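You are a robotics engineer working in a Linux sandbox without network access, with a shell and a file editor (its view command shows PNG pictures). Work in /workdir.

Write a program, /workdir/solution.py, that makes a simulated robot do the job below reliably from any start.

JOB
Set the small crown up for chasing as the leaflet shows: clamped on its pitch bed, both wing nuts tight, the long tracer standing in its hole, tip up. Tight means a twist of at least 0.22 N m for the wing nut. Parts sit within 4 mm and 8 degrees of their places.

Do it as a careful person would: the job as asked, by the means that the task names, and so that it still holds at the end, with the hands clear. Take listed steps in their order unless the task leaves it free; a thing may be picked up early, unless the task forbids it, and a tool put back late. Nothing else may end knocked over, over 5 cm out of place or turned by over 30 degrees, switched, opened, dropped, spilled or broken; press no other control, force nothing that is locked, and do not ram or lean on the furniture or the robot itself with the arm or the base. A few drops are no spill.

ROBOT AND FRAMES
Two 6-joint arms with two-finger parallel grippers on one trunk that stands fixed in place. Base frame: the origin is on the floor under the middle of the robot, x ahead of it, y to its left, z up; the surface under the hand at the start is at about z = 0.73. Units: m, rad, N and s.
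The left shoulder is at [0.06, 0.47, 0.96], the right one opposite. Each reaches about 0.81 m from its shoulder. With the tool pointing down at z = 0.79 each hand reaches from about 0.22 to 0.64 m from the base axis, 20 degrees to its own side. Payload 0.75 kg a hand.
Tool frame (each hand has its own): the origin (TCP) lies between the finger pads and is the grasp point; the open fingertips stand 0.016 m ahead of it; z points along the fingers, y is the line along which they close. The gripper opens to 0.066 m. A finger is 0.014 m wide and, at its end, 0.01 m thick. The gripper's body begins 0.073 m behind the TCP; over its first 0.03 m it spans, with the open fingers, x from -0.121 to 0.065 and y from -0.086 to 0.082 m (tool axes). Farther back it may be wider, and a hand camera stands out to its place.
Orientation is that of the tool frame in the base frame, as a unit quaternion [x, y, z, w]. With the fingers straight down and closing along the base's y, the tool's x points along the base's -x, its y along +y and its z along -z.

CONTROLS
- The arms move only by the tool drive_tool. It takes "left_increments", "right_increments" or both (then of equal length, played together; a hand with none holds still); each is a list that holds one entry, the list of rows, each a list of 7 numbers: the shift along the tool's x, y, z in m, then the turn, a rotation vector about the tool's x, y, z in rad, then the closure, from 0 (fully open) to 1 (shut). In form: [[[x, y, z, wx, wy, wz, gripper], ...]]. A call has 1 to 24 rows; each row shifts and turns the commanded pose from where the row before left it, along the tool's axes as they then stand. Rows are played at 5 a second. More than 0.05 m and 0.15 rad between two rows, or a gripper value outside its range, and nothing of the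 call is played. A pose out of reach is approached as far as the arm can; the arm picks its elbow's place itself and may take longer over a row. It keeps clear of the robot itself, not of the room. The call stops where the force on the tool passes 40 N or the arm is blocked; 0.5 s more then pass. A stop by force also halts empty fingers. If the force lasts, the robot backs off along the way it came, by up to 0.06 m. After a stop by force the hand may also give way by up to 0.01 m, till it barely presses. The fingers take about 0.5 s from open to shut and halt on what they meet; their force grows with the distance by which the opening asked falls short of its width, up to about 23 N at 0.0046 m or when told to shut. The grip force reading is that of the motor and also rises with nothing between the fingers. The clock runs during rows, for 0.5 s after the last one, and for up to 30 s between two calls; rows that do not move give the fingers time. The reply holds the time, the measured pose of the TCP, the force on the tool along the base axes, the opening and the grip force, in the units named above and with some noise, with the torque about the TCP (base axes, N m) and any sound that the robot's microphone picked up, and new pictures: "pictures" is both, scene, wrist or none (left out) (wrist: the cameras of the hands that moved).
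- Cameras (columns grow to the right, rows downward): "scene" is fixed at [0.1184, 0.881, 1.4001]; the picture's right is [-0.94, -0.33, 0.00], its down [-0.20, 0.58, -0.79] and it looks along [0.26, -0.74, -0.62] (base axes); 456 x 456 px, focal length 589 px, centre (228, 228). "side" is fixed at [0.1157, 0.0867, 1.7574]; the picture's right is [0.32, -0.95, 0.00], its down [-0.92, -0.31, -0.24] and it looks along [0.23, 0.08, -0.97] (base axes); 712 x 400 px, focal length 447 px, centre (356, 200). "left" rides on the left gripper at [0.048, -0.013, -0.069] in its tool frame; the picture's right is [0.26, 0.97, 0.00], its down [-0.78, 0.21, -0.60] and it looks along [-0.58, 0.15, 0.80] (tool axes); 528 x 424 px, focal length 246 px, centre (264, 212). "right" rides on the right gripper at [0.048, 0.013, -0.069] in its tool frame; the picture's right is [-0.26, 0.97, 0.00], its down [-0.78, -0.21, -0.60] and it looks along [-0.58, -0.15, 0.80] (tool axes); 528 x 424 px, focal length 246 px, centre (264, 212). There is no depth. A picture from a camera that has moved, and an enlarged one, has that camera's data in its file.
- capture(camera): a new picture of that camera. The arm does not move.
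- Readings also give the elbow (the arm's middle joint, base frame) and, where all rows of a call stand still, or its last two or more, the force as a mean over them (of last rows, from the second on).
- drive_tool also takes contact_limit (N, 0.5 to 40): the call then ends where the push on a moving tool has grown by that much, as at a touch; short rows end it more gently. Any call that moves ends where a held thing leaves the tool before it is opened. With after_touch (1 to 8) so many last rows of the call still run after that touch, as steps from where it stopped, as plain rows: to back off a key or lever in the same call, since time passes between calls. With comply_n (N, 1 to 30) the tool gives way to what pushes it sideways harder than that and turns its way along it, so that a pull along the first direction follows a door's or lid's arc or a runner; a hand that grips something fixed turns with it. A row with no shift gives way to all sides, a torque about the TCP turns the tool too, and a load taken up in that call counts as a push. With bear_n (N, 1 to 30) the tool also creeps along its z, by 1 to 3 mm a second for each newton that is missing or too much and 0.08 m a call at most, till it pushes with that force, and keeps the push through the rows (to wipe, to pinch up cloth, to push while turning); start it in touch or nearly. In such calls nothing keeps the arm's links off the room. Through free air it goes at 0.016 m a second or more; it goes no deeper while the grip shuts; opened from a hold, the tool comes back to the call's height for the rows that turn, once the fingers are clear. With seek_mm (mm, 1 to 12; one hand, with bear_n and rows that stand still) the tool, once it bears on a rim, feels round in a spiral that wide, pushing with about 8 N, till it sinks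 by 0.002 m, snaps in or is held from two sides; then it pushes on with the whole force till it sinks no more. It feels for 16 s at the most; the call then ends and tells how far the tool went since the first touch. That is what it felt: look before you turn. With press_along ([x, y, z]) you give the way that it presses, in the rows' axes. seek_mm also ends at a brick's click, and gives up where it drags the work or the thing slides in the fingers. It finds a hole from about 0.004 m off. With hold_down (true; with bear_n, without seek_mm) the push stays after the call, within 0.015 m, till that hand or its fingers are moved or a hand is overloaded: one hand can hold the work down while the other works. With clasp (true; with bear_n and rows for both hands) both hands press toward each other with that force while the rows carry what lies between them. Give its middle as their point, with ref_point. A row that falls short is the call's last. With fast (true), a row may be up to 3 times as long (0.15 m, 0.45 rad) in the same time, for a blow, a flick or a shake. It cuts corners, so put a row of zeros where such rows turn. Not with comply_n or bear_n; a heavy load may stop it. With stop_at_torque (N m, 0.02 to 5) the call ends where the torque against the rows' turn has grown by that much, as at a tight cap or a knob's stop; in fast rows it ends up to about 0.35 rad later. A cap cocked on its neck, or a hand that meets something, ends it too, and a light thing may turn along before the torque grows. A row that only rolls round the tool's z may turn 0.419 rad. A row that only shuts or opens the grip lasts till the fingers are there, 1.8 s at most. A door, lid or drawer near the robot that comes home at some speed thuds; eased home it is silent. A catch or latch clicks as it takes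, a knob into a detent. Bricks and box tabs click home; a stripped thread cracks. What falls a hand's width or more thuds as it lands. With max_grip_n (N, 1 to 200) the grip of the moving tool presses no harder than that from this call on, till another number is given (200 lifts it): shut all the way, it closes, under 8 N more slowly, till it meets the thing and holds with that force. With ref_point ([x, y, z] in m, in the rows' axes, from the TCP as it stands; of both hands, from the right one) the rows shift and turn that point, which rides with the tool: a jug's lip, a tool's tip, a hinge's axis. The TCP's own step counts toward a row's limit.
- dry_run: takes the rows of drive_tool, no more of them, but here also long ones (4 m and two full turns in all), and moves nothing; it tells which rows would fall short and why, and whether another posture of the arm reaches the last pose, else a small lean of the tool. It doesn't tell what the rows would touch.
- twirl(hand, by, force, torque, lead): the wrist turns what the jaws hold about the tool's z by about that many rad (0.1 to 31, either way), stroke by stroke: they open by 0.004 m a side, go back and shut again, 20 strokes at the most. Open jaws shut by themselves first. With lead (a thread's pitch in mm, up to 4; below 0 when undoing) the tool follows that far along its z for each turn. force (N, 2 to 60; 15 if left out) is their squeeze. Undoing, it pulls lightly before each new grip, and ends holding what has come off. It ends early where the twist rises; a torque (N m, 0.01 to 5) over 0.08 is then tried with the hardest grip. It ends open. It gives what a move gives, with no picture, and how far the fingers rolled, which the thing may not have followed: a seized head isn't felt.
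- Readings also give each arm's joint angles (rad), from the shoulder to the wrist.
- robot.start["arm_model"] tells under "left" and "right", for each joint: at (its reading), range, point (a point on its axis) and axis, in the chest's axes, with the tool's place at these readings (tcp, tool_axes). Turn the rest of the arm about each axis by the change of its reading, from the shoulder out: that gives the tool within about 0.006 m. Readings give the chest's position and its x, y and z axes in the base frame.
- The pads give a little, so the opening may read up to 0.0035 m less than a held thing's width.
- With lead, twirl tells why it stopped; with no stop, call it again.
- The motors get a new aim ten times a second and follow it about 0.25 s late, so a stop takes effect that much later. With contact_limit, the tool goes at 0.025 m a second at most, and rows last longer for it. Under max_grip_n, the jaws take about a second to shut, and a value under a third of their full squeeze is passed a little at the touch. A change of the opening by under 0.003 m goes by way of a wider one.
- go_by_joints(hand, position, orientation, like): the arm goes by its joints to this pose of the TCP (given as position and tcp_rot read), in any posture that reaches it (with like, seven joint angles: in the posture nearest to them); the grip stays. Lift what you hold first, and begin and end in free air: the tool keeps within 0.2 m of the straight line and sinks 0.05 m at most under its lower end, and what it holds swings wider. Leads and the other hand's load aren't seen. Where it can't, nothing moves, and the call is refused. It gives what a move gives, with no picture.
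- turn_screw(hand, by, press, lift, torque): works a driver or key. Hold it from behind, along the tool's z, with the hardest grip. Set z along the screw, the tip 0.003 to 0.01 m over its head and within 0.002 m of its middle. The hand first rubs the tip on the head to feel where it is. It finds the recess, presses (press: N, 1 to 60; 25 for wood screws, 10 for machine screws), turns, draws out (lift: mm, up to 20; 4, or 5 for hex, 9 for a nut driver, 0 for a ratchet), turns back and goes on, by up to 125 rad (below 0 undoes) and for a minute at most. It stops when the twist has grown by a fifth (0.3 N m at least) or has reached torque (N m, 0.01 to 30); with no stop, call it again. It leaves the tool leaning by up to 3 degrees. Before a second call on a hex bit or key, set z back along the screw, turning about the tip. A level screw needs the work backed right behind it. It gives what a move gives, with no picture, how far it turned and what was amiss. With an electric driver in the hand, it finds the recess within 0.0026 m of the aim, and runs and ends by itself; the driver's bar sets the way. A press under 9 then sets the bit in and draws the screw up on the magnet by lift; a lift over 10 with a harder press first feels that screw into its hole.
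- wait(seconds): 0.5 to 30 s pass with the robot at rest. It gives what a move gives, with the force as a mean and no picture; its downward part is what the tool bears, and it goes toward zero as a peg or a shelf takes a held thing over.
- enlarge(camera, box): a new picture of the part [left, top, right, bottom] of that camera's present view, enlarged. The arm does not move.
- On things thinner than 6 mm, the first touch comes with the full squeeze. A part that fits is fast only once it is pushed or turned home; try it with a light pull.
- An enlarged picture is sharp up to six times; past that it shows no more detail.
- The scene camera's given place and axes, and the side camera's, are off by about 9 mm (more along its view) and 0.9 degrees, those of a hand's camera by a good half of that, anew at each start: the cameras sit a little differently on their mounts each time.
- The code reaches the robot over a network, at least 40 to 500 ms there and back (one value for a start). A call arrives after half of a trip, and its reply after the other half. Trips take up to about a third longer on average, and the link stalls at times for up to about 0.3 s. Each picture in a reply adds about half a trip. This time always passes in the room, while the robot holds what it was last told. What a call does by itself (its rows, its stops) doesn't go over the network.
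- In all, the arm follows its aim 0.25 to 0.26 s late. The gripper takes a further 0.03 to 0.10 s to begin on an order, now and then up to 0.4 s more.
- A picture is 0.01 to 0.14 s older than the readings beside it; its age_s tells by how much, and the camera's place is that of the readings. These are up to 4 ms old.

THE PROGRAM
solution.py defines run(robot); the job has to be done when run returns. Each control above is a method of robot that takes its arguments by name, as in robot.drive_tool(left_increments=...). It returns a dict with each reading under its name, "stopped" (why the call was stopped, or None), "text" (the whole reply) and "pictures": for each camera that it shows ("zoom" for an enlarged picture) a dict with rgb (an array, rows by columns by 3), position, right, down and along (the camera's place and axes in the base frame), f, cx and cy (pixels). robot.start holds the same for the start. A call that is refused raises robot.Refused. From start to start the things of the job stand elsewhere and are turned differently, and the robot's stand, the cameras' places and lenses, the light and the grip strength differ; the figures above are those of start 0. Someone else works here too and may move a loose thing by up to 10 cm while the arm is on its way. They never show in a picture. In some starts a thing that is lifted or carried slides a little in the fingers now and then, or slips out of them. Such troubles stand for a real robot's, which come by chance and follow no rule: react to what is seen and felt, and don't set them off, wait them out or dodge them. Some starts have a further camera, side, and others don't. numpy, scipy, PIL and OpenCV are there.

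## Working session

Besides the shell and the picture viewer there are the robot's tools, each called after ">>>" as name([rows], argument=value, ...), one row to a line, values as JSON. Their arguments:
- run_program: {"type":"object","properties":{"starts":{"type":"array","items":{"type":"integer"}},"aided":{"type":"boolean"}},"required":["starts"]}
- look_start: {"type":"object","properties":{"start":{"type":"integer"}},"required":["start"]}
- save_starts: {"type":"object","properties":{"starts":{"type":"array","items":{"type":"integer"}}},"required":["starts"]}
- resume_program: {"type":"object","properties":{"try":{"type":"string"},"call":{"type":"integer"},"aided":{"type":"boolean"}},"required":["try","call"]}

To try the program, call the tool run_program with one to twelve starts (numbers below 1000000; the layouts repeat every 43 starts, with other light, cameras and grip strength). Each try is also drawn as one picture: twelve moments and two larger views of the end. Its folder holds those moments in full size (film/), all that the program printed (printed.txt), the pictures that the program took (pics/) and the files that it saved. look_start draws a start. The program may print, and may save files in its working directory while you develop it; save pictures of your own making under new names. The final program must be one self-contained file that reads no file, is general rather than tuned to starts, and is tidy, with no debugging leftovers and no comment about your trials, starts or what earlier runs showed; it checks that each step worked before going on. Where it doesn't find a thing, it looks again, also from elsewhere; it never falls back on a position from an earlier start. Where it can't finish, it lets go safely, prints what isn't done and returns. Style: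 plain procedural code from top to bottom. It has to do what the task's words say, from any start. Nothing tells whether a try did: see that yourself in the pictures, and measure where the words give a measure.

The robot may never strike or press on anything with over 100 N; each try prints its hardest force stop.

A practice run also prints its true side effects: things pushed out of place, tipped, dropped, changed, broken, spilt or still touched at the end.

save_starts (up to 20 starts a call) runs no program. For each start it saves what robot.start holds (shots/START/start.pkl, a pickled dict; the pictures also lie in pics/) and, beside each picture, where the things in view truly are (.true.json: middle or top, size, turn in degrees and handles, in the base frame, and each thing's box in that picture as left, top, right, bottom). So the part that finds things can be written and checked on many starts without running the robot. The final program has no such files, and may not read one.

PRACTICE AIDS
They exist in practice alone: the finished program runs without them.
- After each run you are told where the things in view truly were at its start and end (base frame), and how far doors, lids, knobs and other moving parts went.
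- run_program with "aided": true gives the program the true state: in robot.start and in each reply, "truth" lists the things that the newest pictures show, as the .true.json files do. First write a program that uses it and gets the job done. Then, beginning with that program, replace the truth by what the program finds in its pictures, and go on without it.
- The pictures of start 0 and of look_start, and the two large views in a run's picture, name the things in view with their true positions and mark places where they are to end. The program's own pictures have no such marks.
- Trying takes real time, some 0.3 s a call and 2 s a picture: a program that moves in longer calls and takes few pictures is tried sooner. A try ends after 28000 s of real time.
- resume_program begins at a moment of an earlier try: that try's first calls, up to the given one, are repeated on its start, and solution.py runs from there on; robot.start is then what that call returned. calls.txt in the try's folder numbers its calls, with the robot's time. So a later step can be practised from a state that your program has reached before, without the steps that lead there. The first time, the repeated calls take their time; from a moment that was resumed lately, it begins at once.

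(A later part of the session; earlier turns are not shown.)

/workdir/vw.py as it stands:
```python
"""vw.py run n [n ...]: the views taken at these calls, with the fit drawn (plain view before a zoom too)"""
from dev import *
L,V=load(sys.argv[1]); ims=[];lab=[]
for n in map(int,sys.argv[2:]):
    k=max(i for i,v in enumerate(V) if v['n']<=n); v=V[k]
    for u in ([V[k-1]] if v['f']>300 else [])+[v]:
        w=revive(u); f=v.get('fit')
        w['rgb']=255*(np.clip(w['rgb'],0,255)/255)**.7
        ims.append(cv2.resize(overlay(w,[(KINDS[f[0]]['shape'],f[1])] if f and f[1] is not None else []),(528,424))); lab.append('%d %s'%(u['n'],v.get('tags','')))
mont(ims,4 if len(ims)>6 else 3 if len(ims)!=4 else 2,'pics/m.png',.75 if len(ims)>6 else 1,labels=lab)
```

View /workdir/pics/m.png

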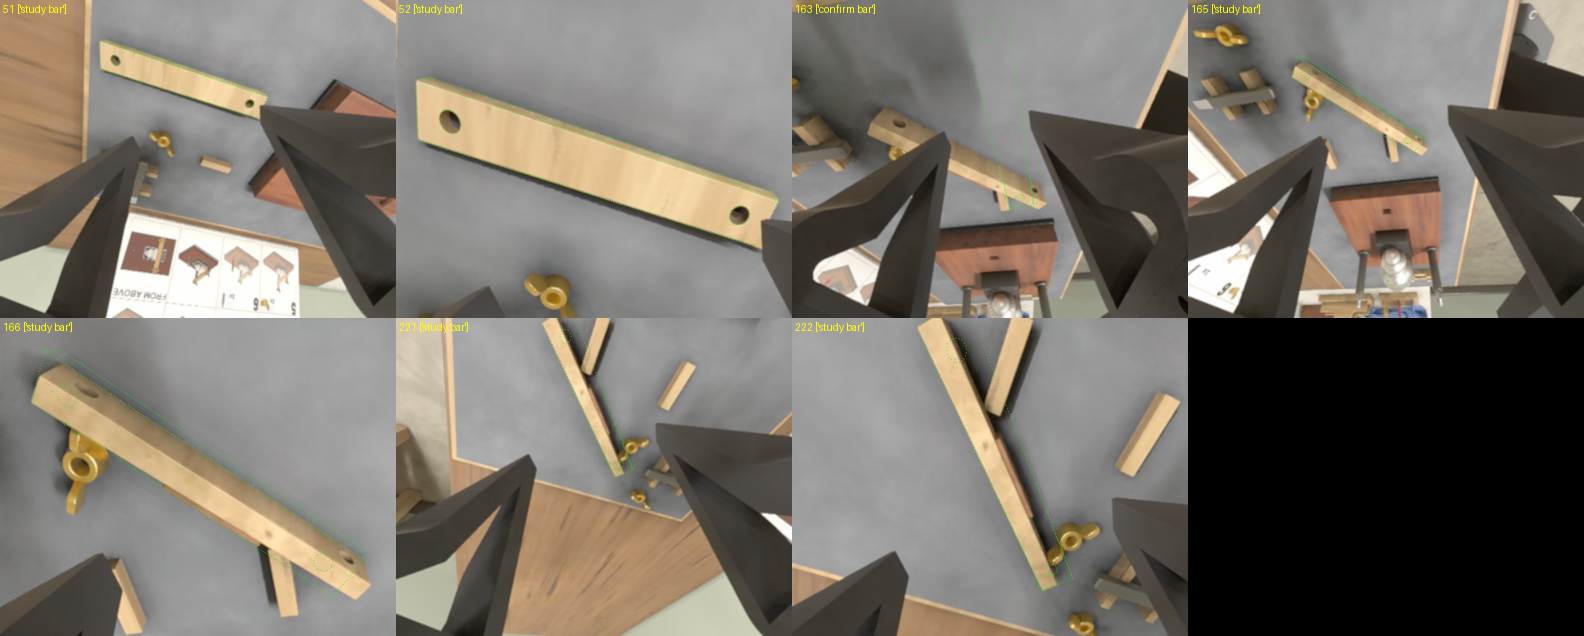

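```bash
cd /workdir && cat an48.py; python3 an48.py 042_start61 right 765 807 | cut -c1-200; echo; python3 an48.py 042_start11 right 631 750 | cut -c1-200 | awk 'NR<62 || NR>84'
```

```text
from dev import *
L,V=pickle.load(open(f'runs/{sys.argv[1]}/log.pkl','rb')); h=sys.argv[2]
for n in range(int(sys.argv[3]),int(sys.argv[4])+1):
    c,a,r=L[n-1]; rows=a.get(h+'_increments',[[]])[0]
    if 'clock' not in r or h+'_position' not in r: print(n,c); continue
    tr=[(t['name'][:6],t['centre'],t.get('yaw')) for t in r.get('truth') or [] if t['name'] in('chasing clamp',)]
    print(n,c,len(rows),'sum',np.array(rows).sum(0)[:6].round(3) if rows else '', rows and round(rows[-1][6],2),{k:v for k,v in a.items() if 'incr' not in k},'t',r['clock'],r[h+'_position'],'F',r[h+'_force'],'T',r[h+'_torque'],'gap',r[h+'_finger_gap'],r[h+'_gripper_force'],'q',np.array(r[h+'_joint angles'])[[0,1,3,4,5,6]],r['stopped'] or '',tr)
765 capture
766 drive_tool 1 sum [ 0.     0.     0.    -0.    -0.    -0.016] 0.5 {} t 1454.3 [0.4777, -0.0079, 0.9234] F [3.4, 4.6, 2.5] T [-0.03, 0.1, -0.1] gap 0.0329 0.0 q [ 0.845  0.904  0.609 -0.028  1.372 -
767 drive_tool 5 sum [-0.006 -0.003  0.031  0.012  0.001 -0.017] 0.5 {} t 1456.5 [0.4836, 0.0013, 0.8951] F [4.7, 4.4, 2.8] T [-0.06, 0.03, -0.09] gap 0.0329 0.1 q [ 0.848  0.963  0.588 -0.033  1.318 
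768 drive_tool 1 sum [-0.001  0.002  0.003 -0.006 -0.003  0.002] 0.5 {} t 1457.7 [0.4828, 0.0008, 0.8912] F [6.2, 7.4, 1.7] T [-0.1, 0.02, -0.04] gap 0.0329 0.1 q [ 0.848  0.965  0.6   -0.031  1.312 -
769 drive_tool 1 sum [-0.     0.001  0.003 -0.002 -0.002  0.002] 0.5 {} t 1458.8 [0.4817, 0.0004, 0.8893] F [-7.9, -7.6, 0.7] T [-0.03, -0.14, -0.05] gap 0.0329 0.0 q [ 0.848  0.965  0.606 -0.031  1.3
770 drive_tool 1 sum [0.    0.    0.003 0.002 0.001 0.002] 0.5 {} t 1459.9 [0.482, 0.001, 0.8883] F [-1.1, -2.4, 1.9] T [-0.08, 0.03, -0.03] gap 0.0329 0.0 q [ 0.85   0.967  0.606 -0.031  1.307 -1.552
771 drive_tool 1 sum [ 0.     0.001  0.003 -0.001  0.001  0.002] 0.5 {} t 1461.0 [0.4823, 0.0015, 0.8837] F [3.2, 2.1, 2.8] T [0.01, -0.04, 0.1] gap 0.0329 0.1 q [ 0.85   0.967  0.62  -0.031  1.29  -1
772 drive_tool 1 sum [ 0.002 -0.002 -0.006  0.011  0.002  0.002] 0.65 {} t 1462.2 [0.4817, 0.0007, 0.8817] F [11.0, 11.3, 4.2] T [-0.06, 0.16, 0.08] gap 0.0228 0.2 q [ 0.85   0.965  0.63  -0.031  1.28
773 drive_tool 1 sum [-0.     0.     0.    -0.    -0.     0.346] 0.65 {} t 1463.3 [0.4819, 0.0007, 0.882] F [7.9, 8.2, -0.2] T [-0.13, -0.02, 0.1] gap 0.0227 0.1 q [ 0.85   0.962  0.637 -0.033  1.279 
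774 drive_tool 24 sum [ 0.     0.     0.    -0.     0.     2.139] 0.65 {'stop_at_torque': 0.18} t 1465.8 [0.48, 0.0038, 0.8826] F [3.7, 5.6, 1.8] T [0.06, 0.02, 0.06] gap 0.0236 3.8 q [ 0.857  0.965  
775 drive_tool 2 sum [ 0.   -0.    0.   -0.   -0.    0.08] 0.65 {} t 1467.2 [0.4784, 0.0051, 0.8825] F [6.3, 6.3, 2.9] T [-0.19, 0.01, 0.18] gap 0.0237 3.3 q [ 0.859  0.965  0.628 -0.031  1.281 -0.602
776 drive_tool 2 sum [ 0.   -0.    0.    0.    0.    0.08] 0.65 {} t 1469.0 [0.4787, 0.0057, 0.8829] F [4.0, 5.0, 0.3] T [-0.06, -0.04, 0.27] gap 0.024 9.0 q [ 0.859  0.965  0.63  -0.031  1.278 -0.518
777 drive_tool 2 sum [ 0.    0.    0.   -0.    0.    0.08] 0.65 {} t 1470.4 [0.4789, 0.0066, 0.883] F [3.8, 4.3, 0.5] T [-0.07, 0.02, 0.33] gap 0.0245 10.5 q [ 0.86   0.965  0.63  -0.033  1.274 -0.442
778 drive_tool 2 sum [-0.    0.    0.    0.    0.    0.08] 0.65 {} t 1471.7 [0.4791, 0.0074, 0.8832] F [8.2, 11.4, 0.6] T [-0.24, -0.15, 0.42] gap 0.0254 13.3 q [ 0.86   0.963  0.63  -0.031  1.269 -0.
779 drive_tool 2 sum [ 0.    0.   -0.    0.    0.    0.08] 0.65 {} t 1473.6 [0.4795, 0.0086, 0.8837] F [-3.0, -2.9, 0.2] T [0.06, -0.33, 0.43] gap 0.0263 17.6 q [ 0.86   0.963  0.63  -0.033  1.264 -0.
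780 drive_tool 2 sum [ 0.    0.   -0.    0.    0.    0.08] 0.65 {} t 1474.9 [0.4801, 0.0097, 0.8841] F [15.7, 18.0, 1.6] T [-0.31, -0.12, 0.44] gap 0.0263 18.4 q [ 0.86   0.963  0.63  -0.033  1.258 -0
781 drive_tool 2 sum [ 0.   -0.    0.    0.   -0.    0.08] 0.65 {} t 1476.2 [0.4805, 0.0098, 0.8849] F [-7.0, -7.4, -7.7] T [0.2, -0.41, 0.55] gap 0.0264 19.2 q [ 0.86   0.965  0.627 -0.033  1.258 -0.
782 drive_tool 2 sum [ 0.   -0.    0.    0.    0.    0.08] 0.65 {} t 1477.5 [0.4815, 0.0104, 0.8858] F [10.9, 12.6, -1.0] T [-0.22, -0.16, 0.43] gap 0.0264 19.2 q [ 0.86   0.965  0.623 -0.035  1.257 -
783 drive_tool 2 sum [ 0.   -0.    0.   -0.   -0.    0.08] 0.65 {} t 1478.9 [0.4822, 0.0108, 0.8866] F [-5.4, -4.4, -7.6] T [0.19, -0.57, 0.45] gap 0.0263 18.2 q [ 0.86   0.967  0.618 -0.037  1.257  0
784 drive_tool 2 sum [-0.    0.    0.   -0.    0.    0.08] 0.65 {} t 1480.6 [0.4864, 0.0096, 0.8882] F [6.7, 8.1, 1.8] T [-0.05, 0.1, 0.09] gap 0.0234 0.1 q [ 0.853  0.965  0.618 -0.033  1.248  0.115]
785 drive_tool 4 sum [-0.01   0.    -0.026 -0.    -0.008  0.003] 0.5 {} t 1482.3 [0.4842, 0.0103, 0.9146] F [-11.2, -12.3, -3.1] T [0.1, 0.0, -0.06] gap 0.0331 0.1 q [ 0.857  0.963  0.532 -0.031  1.33
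786 drive_tool 7 sum [-0.    -0.     0.     0.     0.    -2.717] 0.15 {} t 1484.8 [0.4865, 0.0124, 0.9177] F [6.7, 8.1, 2.4] T [-0.04, 0.12, -0.16] gap 0.0563 0.1 q [ 0.857  0.977  0.499 -0.031  1.342
787 capture
788 drive_tool 3 sum [-0.   -0.    0.    0.   -0.    1.11] 0.5 {} t 1487.8 [0.4861, 0.0114, 0.9136] F [1.8, 1.2, 0.1] T [0.01, -0.08, 0.12] gap 0.0332 0.2 q [ 0.857  0.976  0.513 -0.033  1.339 -1.496]
789 drive_tool 4 sum [ 0.004  0.007 -0.006 -0.015 -0.004  0.014] 0.5 {} t 1489.5 [0.4806, 0.0045, 0.9092] F [15.0, 17.4, 1.5] T [-0.09, 0.09, 0.09] gap 0.0332 0.0 q [ 0.853  0.937  0.597 -0.028  1.318
790 drive_tool 1 sum [ 0.003  0.002  0.002 -0.008  0.015  0.003] 0.5 {} t 1490.6 [0.4803, -0.0002, 0.9081] F [-3.5, -4.5, -3.1] T [0.06, -0.05, 0.09] gap 0.0332 0.1 q [ 0.853  0.932  0.607 -0.04   1.3
791 drive_tool 1 sum [ 0.001 -0.001  0.003  0.007  0.002  0.001] 0.5 {} t 1491.8 [0.4832, 0.0016, 0.9082] F [11.7, 12.6, 1.8] T [-0.04, 0.09, 0.1] gap 0.0332 0.1 q [ 0.852  0.932  0.611 -0.04   1.307 
792 drive_tool 1 sum [-0.     0.002  0.002 -0.007 -0.001 -0.003] 0.5 {} t 1492.9 [0.4827, 0.0003, 0.9033] F [14.4, 15.7, 1.1] T [-0.04, 0.13, 0.09] gap 0.0332 0.0 q [ 0.852  0.932  0.625 -0.042  1.299
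793 drive_tool 1 sum [-0.001  0.001  0.003 -0.002 -0.003 -0.004] 0.5 {} t 1494.0 [0.4811, -0.0015, 0.9008] F [-4.6, -4.3, -3.0] T [-0.01, 0.01, -0.07] gap 0.0332 0.1 q [ 0.852  0.932  0.634 -0.04   1.
794 drive_tool 1 sum [-0.001 -0.001  0.003  0.009 -0.004 -0.003] 0.5 {} t 1495.4 [0.4833, 0.0021, 0.9012] F [9.7, 11.6, 1.0] T [-0.08, 0.08, -0.12] gap 0.0332 0.1 q [ 0.85   0.932  0.637 -0.037  1.281
795 drive_tool 1 sum [ 0.     0.003  0.002 -0.009 -0.    -0.004] 0.5 {} t 1496.5 [0.4823, 0.0013, 0.8984] F [8.4, 11.9, 1.5] T [0.01, -0.05, -0.08] gap 0.0332 0.0 q [ 0.85   0.93   0.646 -0.035  1.278
796 drive_tool 1 sum [ 0.     0.001  0.003 -0.004  0.001  0.001] 0.5 {} t 1497.6 [0.4816, 0.0003, 0.8925] F [12.6, 13.9, 1.3] T [-0.12, 0.05, -0.12] gap 0.0332 0.1 q [ 0.85   0.93   0.663 -0.035  1.26
797 drive_tool 1 sum [ 0.     0.     0.003  0.002 -0.     0.001] 0.5 {} t 1498.9 [0.4819, 0.0008, 0.8914] F [7.8, 8.5, 0.6] T [-0.12, 0.0, -0.09] gap 0.0332 0.0 q [ 0.85   0.93   0.668 -0.035  1.258 -
798 drive_tool 1 sum [ 0.     0.001  0.003 -0.001  0.     0.001] 0.5 {} t 1500.0 [0.4822, 0.0009, 0.889] F [10.8, 13.0, 0.9] T [-0.1, 0.02, -0.09] gap 0.0332 0.0 q [ 0.85   0.93   0.677 -0.035  1.248 
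799 drive_tool 1 sum [-0.     0.001  0.003 -0.002 -0.     0.   ] 0.5 {} t 1501.2 [0.4804, -0.0013, 0.8847] F [-3.0, -2.9, -2.4] T [0.07, -0.03, 0.08] gap 0.0332 0.1 q [ 0.85   0.93   0.689 -0.035  1.2
800 drive_tool 1 sum [-0.005 -0.001 -0.007  0.005 -0.006 -0.006] 0.65 {} t 1502.3 [0.4796, -0.0023, 0.8855] F [-3.3, -3.6, -4.1] T [0.01, -0.12, 0.01] gap 0.0235 0.0 q [ 0.85   0.93   0.686 -0.033  1.
801 drive_tool 1 sum [ 0.    -0.    -0.    -0.     0.     0.347] 0.65 {} t 1503.7 [0.4793, -0.0012, 0.8862] F [3.0, 2.1, -2.5] T [-0.04, 0.09, 0.13] gap 0.0235 0.1 q [ 0.85   0.93   0.684 -0.03   1.25
802 drive_tool 24 sum [ 0.    -0.     0.    -0.    -0.     2.155] 0.65 {'stop_at_torque': 0.18} t 1506.2 [0.479, 0.0015, 0.888] F [4.5, 6.9, 3.4] T [0.02, -0.03, 0.06] gap 0.0245 3.9 q [ 0.853  0.929 
803 drive_tool 2 sum [ 0.   -0.   -0.   -0.    0.    0.08] 0.65 {} t 1507.5 [0.4783, 0.0018, 0.8881] F [-4.8, -5.4, -1.9] T [-0.06, -0.01, 0.72] gap 0.0257 6.8 q [ 0.857  0.929  0.681 -0.037  1.255 -0
804 drive_tool 1 sum [ 0.    0.   -0.    0.   -0.   -0.17] 0.65 {} t 1508.6 [0.4775, 0.0023, 0.8881] F [-5.0, -4.9, -0.8] T [0.03, -0.14, -0.09] gap 0.0235 0.2 q [ 0.857  0.929  0.682 -0.035  1.255 -0
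805 drive_tool 4 sum [-0.007 -0.007 -0.03   0.008 -0.008  0.003] 0.5 {} t 1510.3 [0.4781, 0.0024, 0.9222] F [-12.5, -14.4, -2.6] T [0.08, -0.01, -0.12] gap 0.0333 0.0 q [ 0.857  0.92   0.586 -0.035  1
806 drive_tool 5 sum [-0.     0.    -0.    -0.    -0.    -1.907] 0.15 {} t 1512.4 [0.4787, 0.0031, 0.9215] F [-2.5, -0.9, -0.1] T [-0.06, 0.03, -0.1] gap 0.0564 0.0 q [ 0.857  0.922  0.588 -0.033  1.3
807 capture

631 drive_tool 1 sum [ 0.     0.     0.    -0.    -0.     0.039] 0.5 {} t 1182.1 [0.3501, 0.0944, 0.9095] F [-3.1, -9.0, 0.1] T [-0.06, 0.06, 0.1] gap 0.033 0.1 q [ 1.096  0.958  0.553 -0.002  1.349 -
632 drive_tool 3 sum [ 0.002  0.004  0.014  0.003  0.018 -0.003] 0.5 {} t 1183.7 [0.3531, 0.0936, 0.8976] F [0.7, -0.2, 1.3] T [-0.08, 0.07, 0.14] gap 0.033 0.2 q [ 1.096  0.958  0.593 -0.019  1.309 -
633 drive_tool 1 sum [-0.     0.004  0.002 -0.016 -0.003 -0.003] 0.5 {} t 1184.9 [0.3503, 0.0922, 0.8891] F [1.3, 0.2, 1.1] T [0.04, -0.1, 0.1] gap 0.033 0.1 q [ 1.098  0.958  0.62  -0.012  1.297 -0.9
634 drive_tool 1 sum [-0.     0.001  0.003 -0.003 -0.005 -0.004] 0.5 {} t 1186.1 [0.3482, 0.0926, 0.8887] F [2.4, 4.5, 2.2] T [-0.15, 0.02, -0.1] gap 0.033 0.1 q [ 1.1    0.958  0.621 -0.005  1.295 -0
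635 drive_tool 1 sum [ 0.001 -0.     0.003  0.005  0.    -0.004] 0.5 {} t 1187.3 [0.3485, 0.0946, 0.8874] F [1.3, 3.1, 3.0] T [-0.11, 0.0, -0.1] gap 0.033 0.0 q [ 1.1    0.958  0.627 -0.003  1.281 -0.
636 drive_tool 1 sum [ 0.002  0.     0.002  0.     0.008 -0.002] 0.5 {} t 1188.5 [0.3492, 0.093, 0.8852] F [-1.0, -1.1, 0.6] T [0.14, -0.01, -0.06] gap 0.033 0.1 q [ 1.1    0.958  0.632 -0.01   1.281 
637 drive_tool 1 sum [ 0.    -0.005 -0.009  0.012 -0.009  0.013] 0.65 {} t 1190.2 [0.349, 0.0932, 0.8834] F [7.2, 14.0, 0.9] T [-0.17, 0.03, 0.1] gap 0.023 0.2 q [ 1.1    0.96   0.637 -0.01   1.276 -0
638 drive_tool 1 sum [-0.     0.    -0.     0.     0.     0.345] 0.65 {} t 1191.6 [0.3496, 0.0933, 0.8849] F [2.9, 7.4, -0.1] T [0.01, -0.09, 0.09] gap 0.023 0.0 q [ 1.1    0.958  0.634 -0.01   1.278 
639 drive_tool 24 sum [-0.     0.     0.    -0.    -0.     2.112] 0.65 {'stop_at_torque': 0.18} t 1197.4 [0.3508, 0.093, 0.8849] F [7.1, 14.4, 1.1] T [-0.1, 0.04, 0.15] gap 0.0233 0.6 q [ 1.098  0.958
640 drive_tool 16 sum [ 0.    -0.     0.    -0.     0.     1.408] 0.65 {'stop_at_torque': 0.18} t 1202.8 [0.3496, 0.0926, 0.8892] F [2.6, 4.3, 1.6] T [-0.18, 0.01, 0.07] gap 0.0241 5.9 q [ 1.098  0.95
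641 drive_tool 4 sum [ 0.008  0.003 -0.021 -0.002  0.008 -0.001] 0.5 {} t 1204.6 [0.3506, 0.0931, 0.9135] F [-6.8, -11.2, -2.2] T [0.08, -0.06, 0.02] gap 0.0331 0.0 q [ 1.098  0.956  0.545 -0.012  1.3
642 drive_tool 10 sum [-0.    -0.    -0.     0.    -0.    -3.894] 0.15 {} t 1207.6 [0.3513, 0.0943, 0.913] F [1.8, 5.0, 0.9] T [-0.07, 0.11, -0.06] gap 0.0563 0.1 q [ 1.098  0.96   0.541 -0.012  1.358
643 capture
644 drive_tool 1 sum [-0.     0.    -0.    -0.    -0.    -0.101] 0.5 {} t 1210.6 [0.3511, 0.0947, 0.915] F [2.6, 5.0, 2.3] T [-0.13, 0.0, -0.1] gap 0.0331 0.1 q [ 1.098  0.962  0.531 -0.01   1.365 -1.
645 drive_tool 4 sum [-0.004 -0.003 -0.013  0.046 -0.002 -0.026] 0.5 {} t 1212.4 [0.3512, 0.0948, 0.9152] F [9.1, 17.8, 1.3] T [-0.07, 0.13, -0.11] gap 0.0331 0.1 q [ 1.103  0.922  0.611 -0.028  1.302
646 drive_tool 1 sum [ 0.001  0.003  0.002 -0.013  0.002 -0.002] 0.5 {} t 1213.6 [0.3495, 0.0919, 0.9111] F [1.7, 3.5, -2.9] T [0.13, 0.01, -0.04] gap 0.0331 0.0 q [ 1.103  0.916  0.632 -0.028  1.3   
647 drive_tool 1 sum [-0.001  0.001  0.003  0.    -0.004  0.004] 0.5 {} t 1215.0 [0.3488, 0.094, 0.9112] F [8.1, 16.5, 0.6] T [-0.11, 0.03, -0.07] gap 0.0331 0.2 q [ 1.105  0.916  0.634 -0.024  1.29  
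648 drive_tool 1 sum [ 0.001  0.001  0.003 -0.002  0.004  0.003] 0.5 {} t 1216.1 [0.3493, 0.0929, 0.909] F [8.3, 15.2, 1.5] T [-0.11, 0.06, 0.09] gap 0.0331 0.0 q [ 1.105  0.915  0.641 -0.03   1.288 -
649 drive_tool 1 sum [ 0.     0.001  0.003 -0.001 -0.     0.004] 0.5 {} t 1217.3 [0.3494, 0.0933, 0.9082] F [6.7, 13.1, 1.8] T [-0.08, 0.08, 0.07] gap 0.0331 0.1 q [ 1.105  0.915  0.644 -0.03   1.281 
650 drive_tool 1 sum [ 0.001  0.001  0.003 -0.003  0.001  0.005] 0.5 {} t 1218.5 [0.3486, 0.0927, 0.9039] F [6.3, 14.9, 1.6] T [-0.17, 0.0, 0.08] gap 0.0331 0.1 q [ 1.105  0.915  0.66  -0.028  1.272 -
651 drive_tool 1 sum [0.    0.001 0.003 0.001 0.001 0.001] 0.5 {} t 1219.7 [0.3482, 0.0922, 0.9] F [8.2, 14.9, 1.0] T [-0.16, 0.01, 0.09] gap 0.0331 0.0 q [ 1.105  0.915  0.674 -0.028  1.26  -1.164]  
652 drive_tool 1 sum [ 0.     0.     0.003  0.004 -0.     0.001] 0.5 {} t 1220.9 [0.3485, 0.093, 0.8998] F [5.9, 11.1, 1.0] T [-0.14, 0.03, 0.09] gap 0.0331 0.1 q [ 1.105  0.913  0.675 -0.028  1.255 -
653 drive_tool 1 sum [0.001 0.001 0.003 0.001 0.002 0.001] 0.5 {} t 1222.1 [0.3484, 0.0928, 0.8939] F [7.3, 15.6, 0.2] T [-0.11, 0.07, 0.1] gap 0.0331 0.1 q [ 1.105  0.913  0.696 -0.026  1.234 -1.159]
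654 drive_tool 1 sum [ 0.001  0.001  0.003  0.002  0.002 -0.001] 0.5 {} t 1223.3 [0.3489, 0.0936, 0.8938] F [3.0, 5.2, -1.2] T [0.03, 0.03, 0.01] gap 0.0331 0.0 q [ 1.105  0.913  0.698 -0.028  1.227 -
655 drive_tool 1 sum [ 0.001  0.001  0.003 -0.002  0.003 -0.001] 0.5 {} t 1224.5 [0.3491, 0.093, 0.8922] F [6.6, 11.9, 1.2] T [-0.11, 0.1, -0.01] gap 0.0331 0.1 q [ 1.105  0.913  0.703 -0.03   1.223 -
656 drive_tool 1 sum [ 0.001  0.001  0.003 -0.002  0.001 -0.   ] 0.5 {} t 1225.7 [0.3487, 0.0919, 0.8864] F [6.4, 11.9, 0.5] T [-0.09, 0.08, 0.08] gap 0.0331 0.1 q [ 1.105  0.911  0.724 -0.031  1.208 
657 drive_tool 1 sum [-0.     0.     0.002  0.002 -0.002 -0.001] 0.5 {} t 1226.8 [0.3486, 0.0917, 0.8856] F [2.4, 5.9, -0.4] T [-0.05, 0.07, 0.03] gap 0.0331 0.1 q [ 1.105  0.911  0.726 -0.031  1.206 
658 drive_tool 1 sum [-0.003 -0.008 -0.019  0.031 -0.013  0.002] 0.65 {} t 1228.5 [0.3493, 0.0921, 0.8969] F [0.4, 1.1, -3.4] T [0.14, -0.03, 0.07] gap 0.0231 0.1 q [ 1.105  0.894  0.726 -0.035  1.21 
659 drive_tool 1 sum [-0.     0.     0.    -0.     0.     0.352] 0.65 {} t 1229.7 [0.3497, 0.0925, 0.8981] F [4.4, 8.0, -2.1] T [-0.09, -0.03, 0.06] gap 0.0231 0.2 q [ 1.105  0.892  0.724 -0.033  1.20
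660 drive_tool 24 sum [-0.    -0.     0.    -0.     0.     2.119] 0.65 {'stop_at_torque': 0.18} t 1235.5 [0.3495, 0.0936, 0.9023] F [8.0, 14.7, -0.6] T [-0.1, 0.06, 0.09] gap 0.0231 0.0 q [ 1.105  0.8
661 drive_tool 18 sum [ 0.   -0.    0.    0.    0.    1.59] 0.65 {'stop_at_torque': 0.18} t 1240.1 [0.3498, 0.093, 0.9039] F [-1.5, -3.7, -3.4] T [0.08, -0.07, 0.1] gap 0.0231 0.0 q [ 1.107  0.881  0.
662 drive_tool 4 sum [ 0.012  0.004 -0.035 -0.005  0.022 -0.002] 0.5 {} t 1241.9 [0.3499, 0.0932, 0.9493] F [-6.7, -13.4, -3.3] T [0.08, -0.08, -0.01] gap 0.033 0.0 q [ 1.107  0.841  0.661 -0.033  1.2
663 drive_tool 10 sum [-0.    -0.    -0.    -0.    -0.    -3.892] 0.15 {} t 1244.9 [0.3508, 0.0947, 0.9505] F [3.8, 5.9, 2.1] T [-0.05, 0.12, -0.08] gap 0.0564 0.1 q [ 1.107  0.848  0.646 -0.035  1.28
664 capture
665 drive_tool 1 sum [-0.     0.     0.     0.    -0.    -0.166] 0.5 {} t 1247.3 [0.3506, 0.0944, 0.9461] F [5.4, 10.6, 1.5] T [-0.1, 0.02, -0.07] gap 0.0331 0.1 q [ 1.107  0.848  0.66  -0.035  1.271 
666 drive_tool 8 sum [ 0.005  0.017  0.048 -0.094  0.022 -0.015] 0.5 {} t 1249.8 [0.3461, 0.0946, 0.902] F [-6.6, -13.1, -1.6] T [0.06, -0.09, -0.12] gap 0.0331 0.1 q [ 1.107  0.951  0.59  -0.014  1.3
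667 drive_tool 1 sum [ 0.003 -0.001  0.003  0.007  0.012  0.009] 0.5 {} t 1251.0 [0.3484, 0.0944, 0.9005] F [-4.1, -7.8, 0.3] T [-0.07, 0.09, 0.09] gap 0.0331 0.0 q [ 1.105  0.955  0.59  -0.024  1.319
668 drive_tool 1 sum [ 0.002  0.001  0.003 -0.001  0.006  0.007] 0.5 {} t 1252.2 [0.3505, 0.0936, 0.8967] F [0.0, 2.1, 1.6] T [-0.04, 0.02, 0.07] gap 0.0331 0.1 q [ 1.105  0.956  0.6   -0.033  1.307 -
669 drive_tool 1 sum [ 0.     0.002  0.003 -0.006 -0.001  0.002] 0.5 {} t 1253.8 [0.3495, 0.0915, 0.8894] F [-1.6, -2.0, -0.8] T [0.03, -0.1, 0.13] gap 0.0331 0.1 q [ 1.105  0.956  0.623 -0.033  1.297
670 drive_tool 1 sum [-0.001  0.     0.003  0.002 -0.006  0.002] 0.5 {} t 1255.0 [0.3493, 0.0919, 0.89] F [-8.0, -16.6, -1.2] T [0.0, -0.09, 0.1] gap 0.0331 0.0 q [ 1.105  0.958  0.616 -0.031  1.302 -
671 drive_tool 1 sum [-0.001  0.     0.003  0.002 -0.005  0.   ] 0.5 {} t 1256.2 [0.3497, 0.094, 0.8882] F [-2.7, -5.1, 1.5] T [-0.17, 0.05, 0.08] gap 0.0331 0.0 q [ 1.105  0.958  0.623 -0.028  1.285 
672 drive_tool 1 sum [ 0.001  0.002  0.003 -0.005  0.002 -0.001] 0.5 {} t 1257.4 [0.3498, 0.0943, 0.8846] F [2.1, 4.9, 2.7] T [-0.18, 0.0, 0.13] gap 0.0331 0.0 q [ 1.105  0.958  0.635 -0.028  1.271 -1
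673 drive_tool 1 sum [-0.005 -0.009 -0.021  0.041 -0.011 -0.002] 0.65 {} t 1259.1 [0.3505, 0.0936, 0.8867] F [1.2, 1.9, -4.7] T [0.12, 0.02, 0.0] gap 0.0231 0.1 q [ 1.105  0.956  0.632 -0.031  1.276 -
674 drive_tool 1 sum [ 0.     0.     0.    -0.    -0.     0.351] 0.65 {} t 1260.3 [0.3507, 0.0942, 0.8914] F [1.5, 3.0, -2.4] T [-0.11, -0.02, 0.12] gap 0.0231 0.2 q [ 1.105  0.951  0.63  -0.035  1.27
675 drive_tool 24 sum [-0.    -0.     0.     0.    -0.     2.119] 0.65 {'stop_at_torque': 0.18} t 1263.1 [0.3458, 0.096, 0.8919] F [-2.0, -3.8, -1.7] T [0.11, -0.07, -0.09] gap 0.0234 0.7 q [ 1.112  0
676 drive_tool 2 sum [-0.    0.    0.    0.   -0.    0.08] 0.65 {} t 1264.5 [0.3458, 0.0962, 0.892] F [-0.8, -2.7, -0.8] T [-0.08, -0.01, 0.43] gap 0.0243 2.6 q [ 1.112  0.949  0.63  -0.028  1.279 -0.
677 drive_tool 2 sum [0.   0.   0.   0.   0.   0.08] 0.65 {} t 1265.9 [0.345, 0.0982, 0.8928] F [-1.1, -0.2, 0.1] T [-0.02, -0.07, 0.16] gap 0.0234 0.2 q [ 1.115  0.949  0.628 -0.03   1.274 -0.047]  [
678 drive_tool 2 sum [ 0.    0.    0.   -0.   -0.    0.08] 0.65 {} t 1267.2 [0.3447, 0.0989, 0.8932] F [5.9, 14.6, 3.5] T [-0.07, -0.01, 0.12] gap 0.0232 0.0 q [ 1.115  0.949  0.628 -0.026  1.271  0.0
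679 drive_tool 2 sum [-0.   -0.    0.    0.   -0.    0.08] 0.65 {} t 1269.1 [0.3386, 0.1009, 0.8933] F [0.4, 5.6, 1.0] T [-0.12, -0.05, 0.1] gap 0.0232 0.1 q [ 1.124  0.948  0.63  -0.026  1.276  0.119
680 drive_tool 2 sum [-0.   -0.    0.    0.   -0.    0.08] 0.65 {} t 1270.5 [0.3395, 0.1013, 0.8939] F [-4.6, -8.3, -3.0] T [0.14, -0.17, 0.19] gap 0.0232 0.0 q [ 1.122  0.948  0.627 -0.023  1.274  0.
681 drive_tool 2 sum [-0.   -0.    0.    0.    0.    0.08] 0.65 {} t 1271.9 [0.3392, 0.1006, 0.8942] F [-5.3, -8.7, -2.2] T [0.23, -0.04, 0.12] gap 0.0232 0.0 q [ 1.122  0.948  0.625 -0.021  1.281  0.
682 drive_tool 2 sum [-0.   -0.    0.   -0.   -0.    0.08] 0.65 {} t 1273.3 [0.3401, 0.1006, 0.8956] F [1.9, 9.3, 2.9] T [-0.12, 0.09, 0.08] gap 0.0233 0.1 q [ 1.122  0.948  0.621 -0.028  1.283  0.356
683 drive_tool 2 sum [ 0.    0.    0.    0.   -0.    0.08] 0.65 {} t 1274.7 [0.3409, 0.1007, 0.8957] F [1.1, 3.0, 0.5] T [-0.05, -0.02, 0.15] gap 0.023 0.1 q [ 1.121  0.948  0.621 -0.024  1.279  0.433
684 drive_tool 2 sum [0.   0.   0.   0.   0.   0.08] 0.65 {} t 1276.1 [0.3417, 0.1009, 0.896] F [-2.5, -1.6, -1.4] T [0.19, -0.09, 0.14] gap 0.0229 0.1 q [ 1.121  0.948  0.621 -0.028  1.278  0.515]  [
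685 drive_tool 2 sum [0.   0.   0.   0.   0.   0.08] 0.65 {} t 1277.5 [0.3427, 0.1012, 0.8959] F [5.8, 14.6, 2.1] T [-0.1, -0.02, 0.18] gap 0.0229 0.0 q [ 1.121  0.948  0.623 -0.03   1.271  0.597]  [(
686 drive_tool 2 sum [ 0.    0.   -0.    0.    0.    0.08] 0.65 {} t 1278.8 [0.3424, 0.1012, 0.8968] F [0.9, 2.9, 0.2] T [0.24, -0.05, 0.19] gap 0.0228 0.1 q [ 1.121  0.948  0.62  -0.026  1.276  0.672
687 drive_tool 2 sum [ 0.    0.   -0.   -0.   -0.    0.08] 0.65 {} t 1280.2 [0.3426, 0.101, 0.8968] F [-5.0, -8.2, -1.8] T [0.21, -0.18, 0.18] gap 0.0225 0.1 q [ 1.121  0.948  0.621 -0.028  1.276  0.7
688 drive_tool 2 sum [ 0.    0.   -0.   -0.   -0.    0.08] 0.65 {} t 1281.6 [0.3427, 0.1011, 0.897] F [-2.7, -5.9, -2.5] T [0.25, -0.16, 0.21] gap 0.0225 0.0 q [ 1.119  0.948  0.62  -0.028  1.276  0.8
689 drive_tool 2 sum [ 0.    0.   -0.    0.   -0.    0.08] 0.65 {} t 1283.0 [0.3432, 0.0979, 0.895] F [3.2, 8.6, 3.2] T [-0.16, -0.01, 0.09] gap 0.0233 0.1 q [ 1.117  0.948  0.625 -0.028  1.285  0.911
690 drive_tool 2 sum [ 0.    0.   -0.   -0.   -0.    0.08] 0.65 {} t 1284.4 [0.3432, 0.0986, 0.8921] F [5.0, 12.3, 2.2] T [-0.15, 0.01, 0.11] gap 0.0231 0.1 q [ 1.117  0.948  0.635 -0.028  1.269  0.99
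691 drive_tool 2 sum [0.   0.   0.   0.   0.   0.08] 0.65 {} t 1285.8 [0.3434, 0.0977, 0.8933] F [-0.7, -1.4, 0.4] T [-0.1, 0.06, 0.06] gap 0.0233 0.1 q [ 1.117  0.948  0.63  -0.028  1.279  1.077]  [(
715 drive_tool 10 sum [-0.   -0.   -0.    0.    0.   -3.91] 0.15 {} t 1321.3 [0.3469, 0.0964, 0.9194] F [0.8, 2.7, -1.4] T [-0.09, 0.06, -0.08] gap 0.0563 0.1 q [ 1.11   0.965  0.508 -0.03   1.386 -1.
716 capture
717 drive_tool 1 sum [0.    0.    0.    0.    0.    0.016] 0.5 {} t 1324.2 [0.3471, 0.0971, 0.9176] F [6.7, 13.2, 1.2] T [-0.15, 0.06, 0.08] gap 0.0333 0.1 q [ 1.11   0.963  0.517 -0.028  1.374 -1.094
718 drive_tool 4 sum [ 0.007  0.001  0.007  0.004 -0.009  0.031] 0.5 {} t 1326.0 [0.3495, 0.0942, 0.9066] F [9.5, 18.2, 0.8] T [-0.14, -0.01, 0.1] gap 0.0333 0.0 q [ 1.103  0.941  0.599 -0.021  1.314 
719 drive_tool 1 sum [ 0.001  0.001  0.003 -0.004  0.004 -0.001] 0.5 {} t 1327.2 [0.3489, 0.0926, 0.902] F [8.4, 17.4, -0.3] T [-0.13, -0.03, 0.07] gap 0.0333 0.0 q [ 1.103  0.935  0.621 -0.021  1.302
720 drive_tool 1 sum [ 0.     0.     0.003  0.002 -0.001  0.   ] 0.5 {} t 1328.4 [0.3495, 0.0933, 0.9021] F [8.4, 15.0, 1.0] T [-0.14, 0.04, 0.07] gap 0.0333 0.1 q [ 1.103  0.935  0.623 -0.021  1.295 
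721 drive_tool 1 sum [ 0.001  0.001  0.003 -0.002  0.001 -0.   ] 0.5 {} t 1329.6 [0.3493, 0.0931, 0.898] F [8.7, 17.2, 0.1] T [-0.13, 0.03, 0.1] gap 0.0333 0.1 q [ 1.103  0.934  0.639 -0.021  1.283 -1
722 drive_tool 1 sum [ 0.001  0.001  0.003 -0.001  0.    -0.   ] 0.5 {} t 1330.8 [0.3489, 0.0922, 0.8943] F [9.1, 18.5, -0.6] T [-0.18, 0.04, 0.07] gap 0.0333 0.1 q [ 1.103  0.934  0.651 -0.021  1.276
723 drive_tool 1 sum [ 0.     0.     0.003  0.002 -0.002  0.   ] 0.5 {} t 1332.0 [0.3494, 0.0925, 0.8939] F [7.9, 14.8, 0.7] T [-0.13, 0.05, 0.1] gap 0.0333 0.1 q [ 1.101  0.934  0.654 -0.021  1.269 -
724 drive_tool 1 sum [ 0.     0.001  0.003 -0.001 -0.002 -0.   ] 0.5 {} t 1333.2 [0.3496, 0.0938, 0.8937] F [6.3, 13.4, 1.2] T [-0.15, 0.04, 0.07] gap 0.0333 0.1 q [ 1.101  0.932  0.658 -0.021  1.26  
725 drive_tool 1 sum [ 0.001  0.002  0.003 -0.005  0.003 -0.001] 0.5 {} t 1334.3 [0.349, 0.0921, 0.886] F [8.7, 16.0, -0.7] T [-0.17, 0.01, 0.12] gap 0.0333 0.2 q [ 1.101  0.932  0.682 -0.021  1.244 -
726 drive_tool 1 sum [-0.003 -0.002 -0.005  0.014 -0.003 -0.011] 0.65 {} t 1336.0 [0.3491, 0.0915, 0.8886] F [-0.1, -1.5, -4.3] T [0.11, -0.04, -0.02] gap 0.0233 0.0 q [ 1.101  0.932  0.674 -0.021  1.
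727 drive_tool 1 sum [ 0.    0.    0.   -0.   -0.    0.34] 0.65 {} t 1337.2 [0.3494, 0.0922, 0.8896] F [1.1, 2.0, -3.1] T [0.12, -0.01, 0.08] gap 0.0233 0.1 q [ 1.101  0.93   0.675 -0.023  1.25  -0.74
728 drive_tool 24 sum [-0.    0.   -0.    0.    0.    2.12] 0.65 {'stop_at_torque': 0.18} t 1340.0 [0.349, 0.0921, 0.8916] F [0.8, 1.6, 0.3] T [-0.07, -0.02, 0.02] gap 0.0233 4.5 q [ 1.103  0.927  0.6
729 drive_tool 2 sum [ 0.    0.    0.   -0.   -0.    0.08] 0.65 {} t 1342.0 [0.3492, 0.0926, 0.8906] F [8.4, 14.0, 3.6] T [-0.17, 0.03, 0.1] gap 0.0239 2.3 q [ 1.103  0.925  0.681 -0.026  1.244 -0.066
730 drive_tool 2 sum [0.   0.   0.   0.   0.   0.08] 0.65 {} t 1343.9 [0.3493, 0.0924, 0.8908] F [0.2, -0.9, -0.4] T [0.14, 0.03, 0.26] gap 0.0241 5.6 q [ 1.103  0.927  0.677 -0.026  1.25   0.01 ]  [(
731 drive_tool 2 sum [ 0.    0.   -0.    0.   -0.    0.08] 0.65 {} t 1345.6 [0.3492, 0.0924, 0.8913] F [1.8, 2.7, 0.5] T [-0.06, 0.14, 0.25] gap 0.0266 10.1 q [ 1.103  0.927  0.675 -0.024  1.251  0.07
732 drive_tool 1 sum [ 0.     0.     0.    -0.     0.    -0.151] 0.65 {} t 1346.8 [0.3491, 0.0928, 0.8908] F [4.3, 8.0, 1.9] T [-0.08, 0.12, -0.04] gap 0.0228 0.0 q [ 1.103  0.927  0.677 -0.024  1.248
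733 drive_tool 4 sum [-0.008 -0.001 -0.023  0.    -0.007 -0.001] 0.5 {} t 1348.6 [0.3495, 0.0926, 0.9126] F [-5.0, -9.9, -4.0] T [0.12, 0.03, 0.04] gap 0.0326 0.0 q [ 1.103  0.929  0.604 -0.026  1.319
734 drive_tool 7 sum [-0.     0.     0.    -0.     0.    -2.526] 0.15 {} t 1351.0 [0.3495, 0.094, 0.9167] F [-0.7, 0.2, -0.1] T [-0.07, 0.03, -0.11] gap 0.0557 0.0 q [ 1.103  0.929  0.59  -0.023  1.32
735 capture
736 drive_tool 5 sum [-0.    -0.     0.    -0.    -0.     1.723] 0.5 {} t 1354.0 [0.3491, 0.0931, 0.9137] F [-4.8, -10.1, -1.7] T [0.08, -0.05, 0.09] gap 0.0327 0.0 q [ 1.103  0.929  0.599 -0.023  1.3
737 drive_tool 4 sum [ 0.004  0.006  0.021 -0.024  0.014  0.009] 0.5 {} t 1355.8 [0.3483, 0.0927, 0.8978] F [-6.8, -13.7, -1.0] T [-0.13, -0.01, 0.07] gap 0.0327 0.1 q [ 1.103  0.949  0.607 -0.021  1.
738 drive_tool 1 sum [ 0.001 -0.     0.003  0.004 -0.    -0.001] 0.5 {} t 1357.0 [0.349, 0.0939, 0.8978] F [-0.4, -0.9, 2.9] T [-0.17, 0.01, 0.08] gap 0.0327 0.1 q [ 1.103  0.951  0.607 -0.021  1.306 
739 drive_tool 1 sum [ 0.001  0.001  0.003 -0.001  0.004 -0.002] 0.5 {} t 1358.2 [0.3489, 0.0941, 0.894] F [1.4, 3.7, 2.3] T [-0.13, 0.0, 0.07] gap 0.0327 0.0 q [ 1.103  0.951  0.62  -0.021  1.292 -0.
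740 drive_tool 1 sum [ 0.001  0.001  0.003 -0.001  0.005 -0.002] 0.5 {} t 1359.4 [0.3492, 0.0931, 0.8906] F [0.3, 0.9, 1.9] T [-0.02, 0.02, 0.02] gap 0.0327 0.1 q [ 1.103  0.951  0.63  -0.023  1.285 -
741 drive_tool 1 sum [ 0.001  0.001  0.003 -0.001  0.001 -0.001] 0.5 {} t 1360.6 [0.3495, 0.0932, 0.8882] F [1.4, 3.2, 3.4] T [-0.1, 0.17, -0.03] gap 0.0327 0.0 q [ 1.103  0.951  0.637 -0.023  1.278 -
742 drive_tool 1 sum [ 0.001  0.001  0.003 -0.002  0.001 -0.001] 0.5 {} t 1361.8 [0.3493, 0.0931, 0.8842] F [1.7, 2.8, 1.6] T [-0.11, 0.13, -0.04] gap 0.0327 0.0 q [ 1.103  0.951  0.651 -0.023  1.265 
743 drive_tool 1 sum [-0.006 -0.004 -0.016  0.022 -0.021  0.001] 0.65 {} t 1363.5 [0.3493, 0.0923, 0.8837] F [4.2, 7.8, -2.1] T [0.08, 0.0, 0.07] gap 0.0229 0.1 q [ 1.103  0.951  0.653 -0.024  1.265 -
744 drive_tool 1 sum [ 0.     0.     0.    -0.    -0.     0.349] 0.65 {} t 1364.7 [0.3491, 0.0925, 0.8855] F [1.9, 5.3, -1.8] T [-0.08, 0.0, 0.09] gap 0.0229 0.0 q [ 1.103  0.949  0.649 -0.024  1.269 
745 drive_tool 24 sum [ 0.     0.     0.    -0.    -0.     2.107] 0.65 {'stop_at_torque': 0.18} t 1367.3 [0.3493, 0.0929, 0.888] F [0.4, 0.1, 1.1] T [-0.02, 0.13, 0.13] gap 0.0244 7.5 q [ 1.105  0.948
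746 drive_tool 2 sum [ 0.    0.   -0.    0.   -0.    0.08] 0.65 {} t 1369.2 [0.3491, 0.0933, 0.8882] F [-4.6, -10.1, -3.3] T [0.0, -0.05, 0.66] gap 0.0255 7.1 q [ 1.105  0.948  0.644 -0.03   1.272  0.
747 drive_tool 1 sum [ 0.   -0.   -0.    0.    0.   -0.18] 0.65 {} t 1371.0 [0.3491, 0.0933, 0.8882] F [1.7, 3.8, 1.7] T [-0.02, 0.02, 0.03] gap 0.0227 0.0 q [ 1.105  0.948  0.644 -0.028  1.272 -0.059
748 drive_tool 4 sum [-0.009 -0.001 -0.026  0.    -0.005 -0.002] 0.5 {} t 1372.8 [0.3495, 0.0926, 0.9153] F [-5.5, -12.8, -2.5] T [0.07, 0.02, 0.01] gap 0.0329 0.0 q [ 1.105  0.949  0.552 -0.03   1.36
749 drive_tool 7 sum [ 0.     0.     0.    -0.     0.    -2.536] 0.15 {} t 1375.2 [0.3497, 0.0936, 0.9197] F [-4.8, -10.3, -1.7] T [0.01, 0.05, -0.09] gap 0.0557 0.0 q [ 1.105  0.949  0.536 -0.03   1.
750 capture
```

```bash
cd /workdir && python3 vw.py 042_start47 709 716 810 943; cp pics/m.png pics/m1.png; python3 vw.py 042_start61 487 516 518 520 577; cat an50.py
```

```text
from dev import *
L,V=load(sys.argv[1])
for v in V[:int(sys.argv[2])]: print(v['n'],v['hand'],v['f'].__round__(),v['board'],v.get('tags',''))
```

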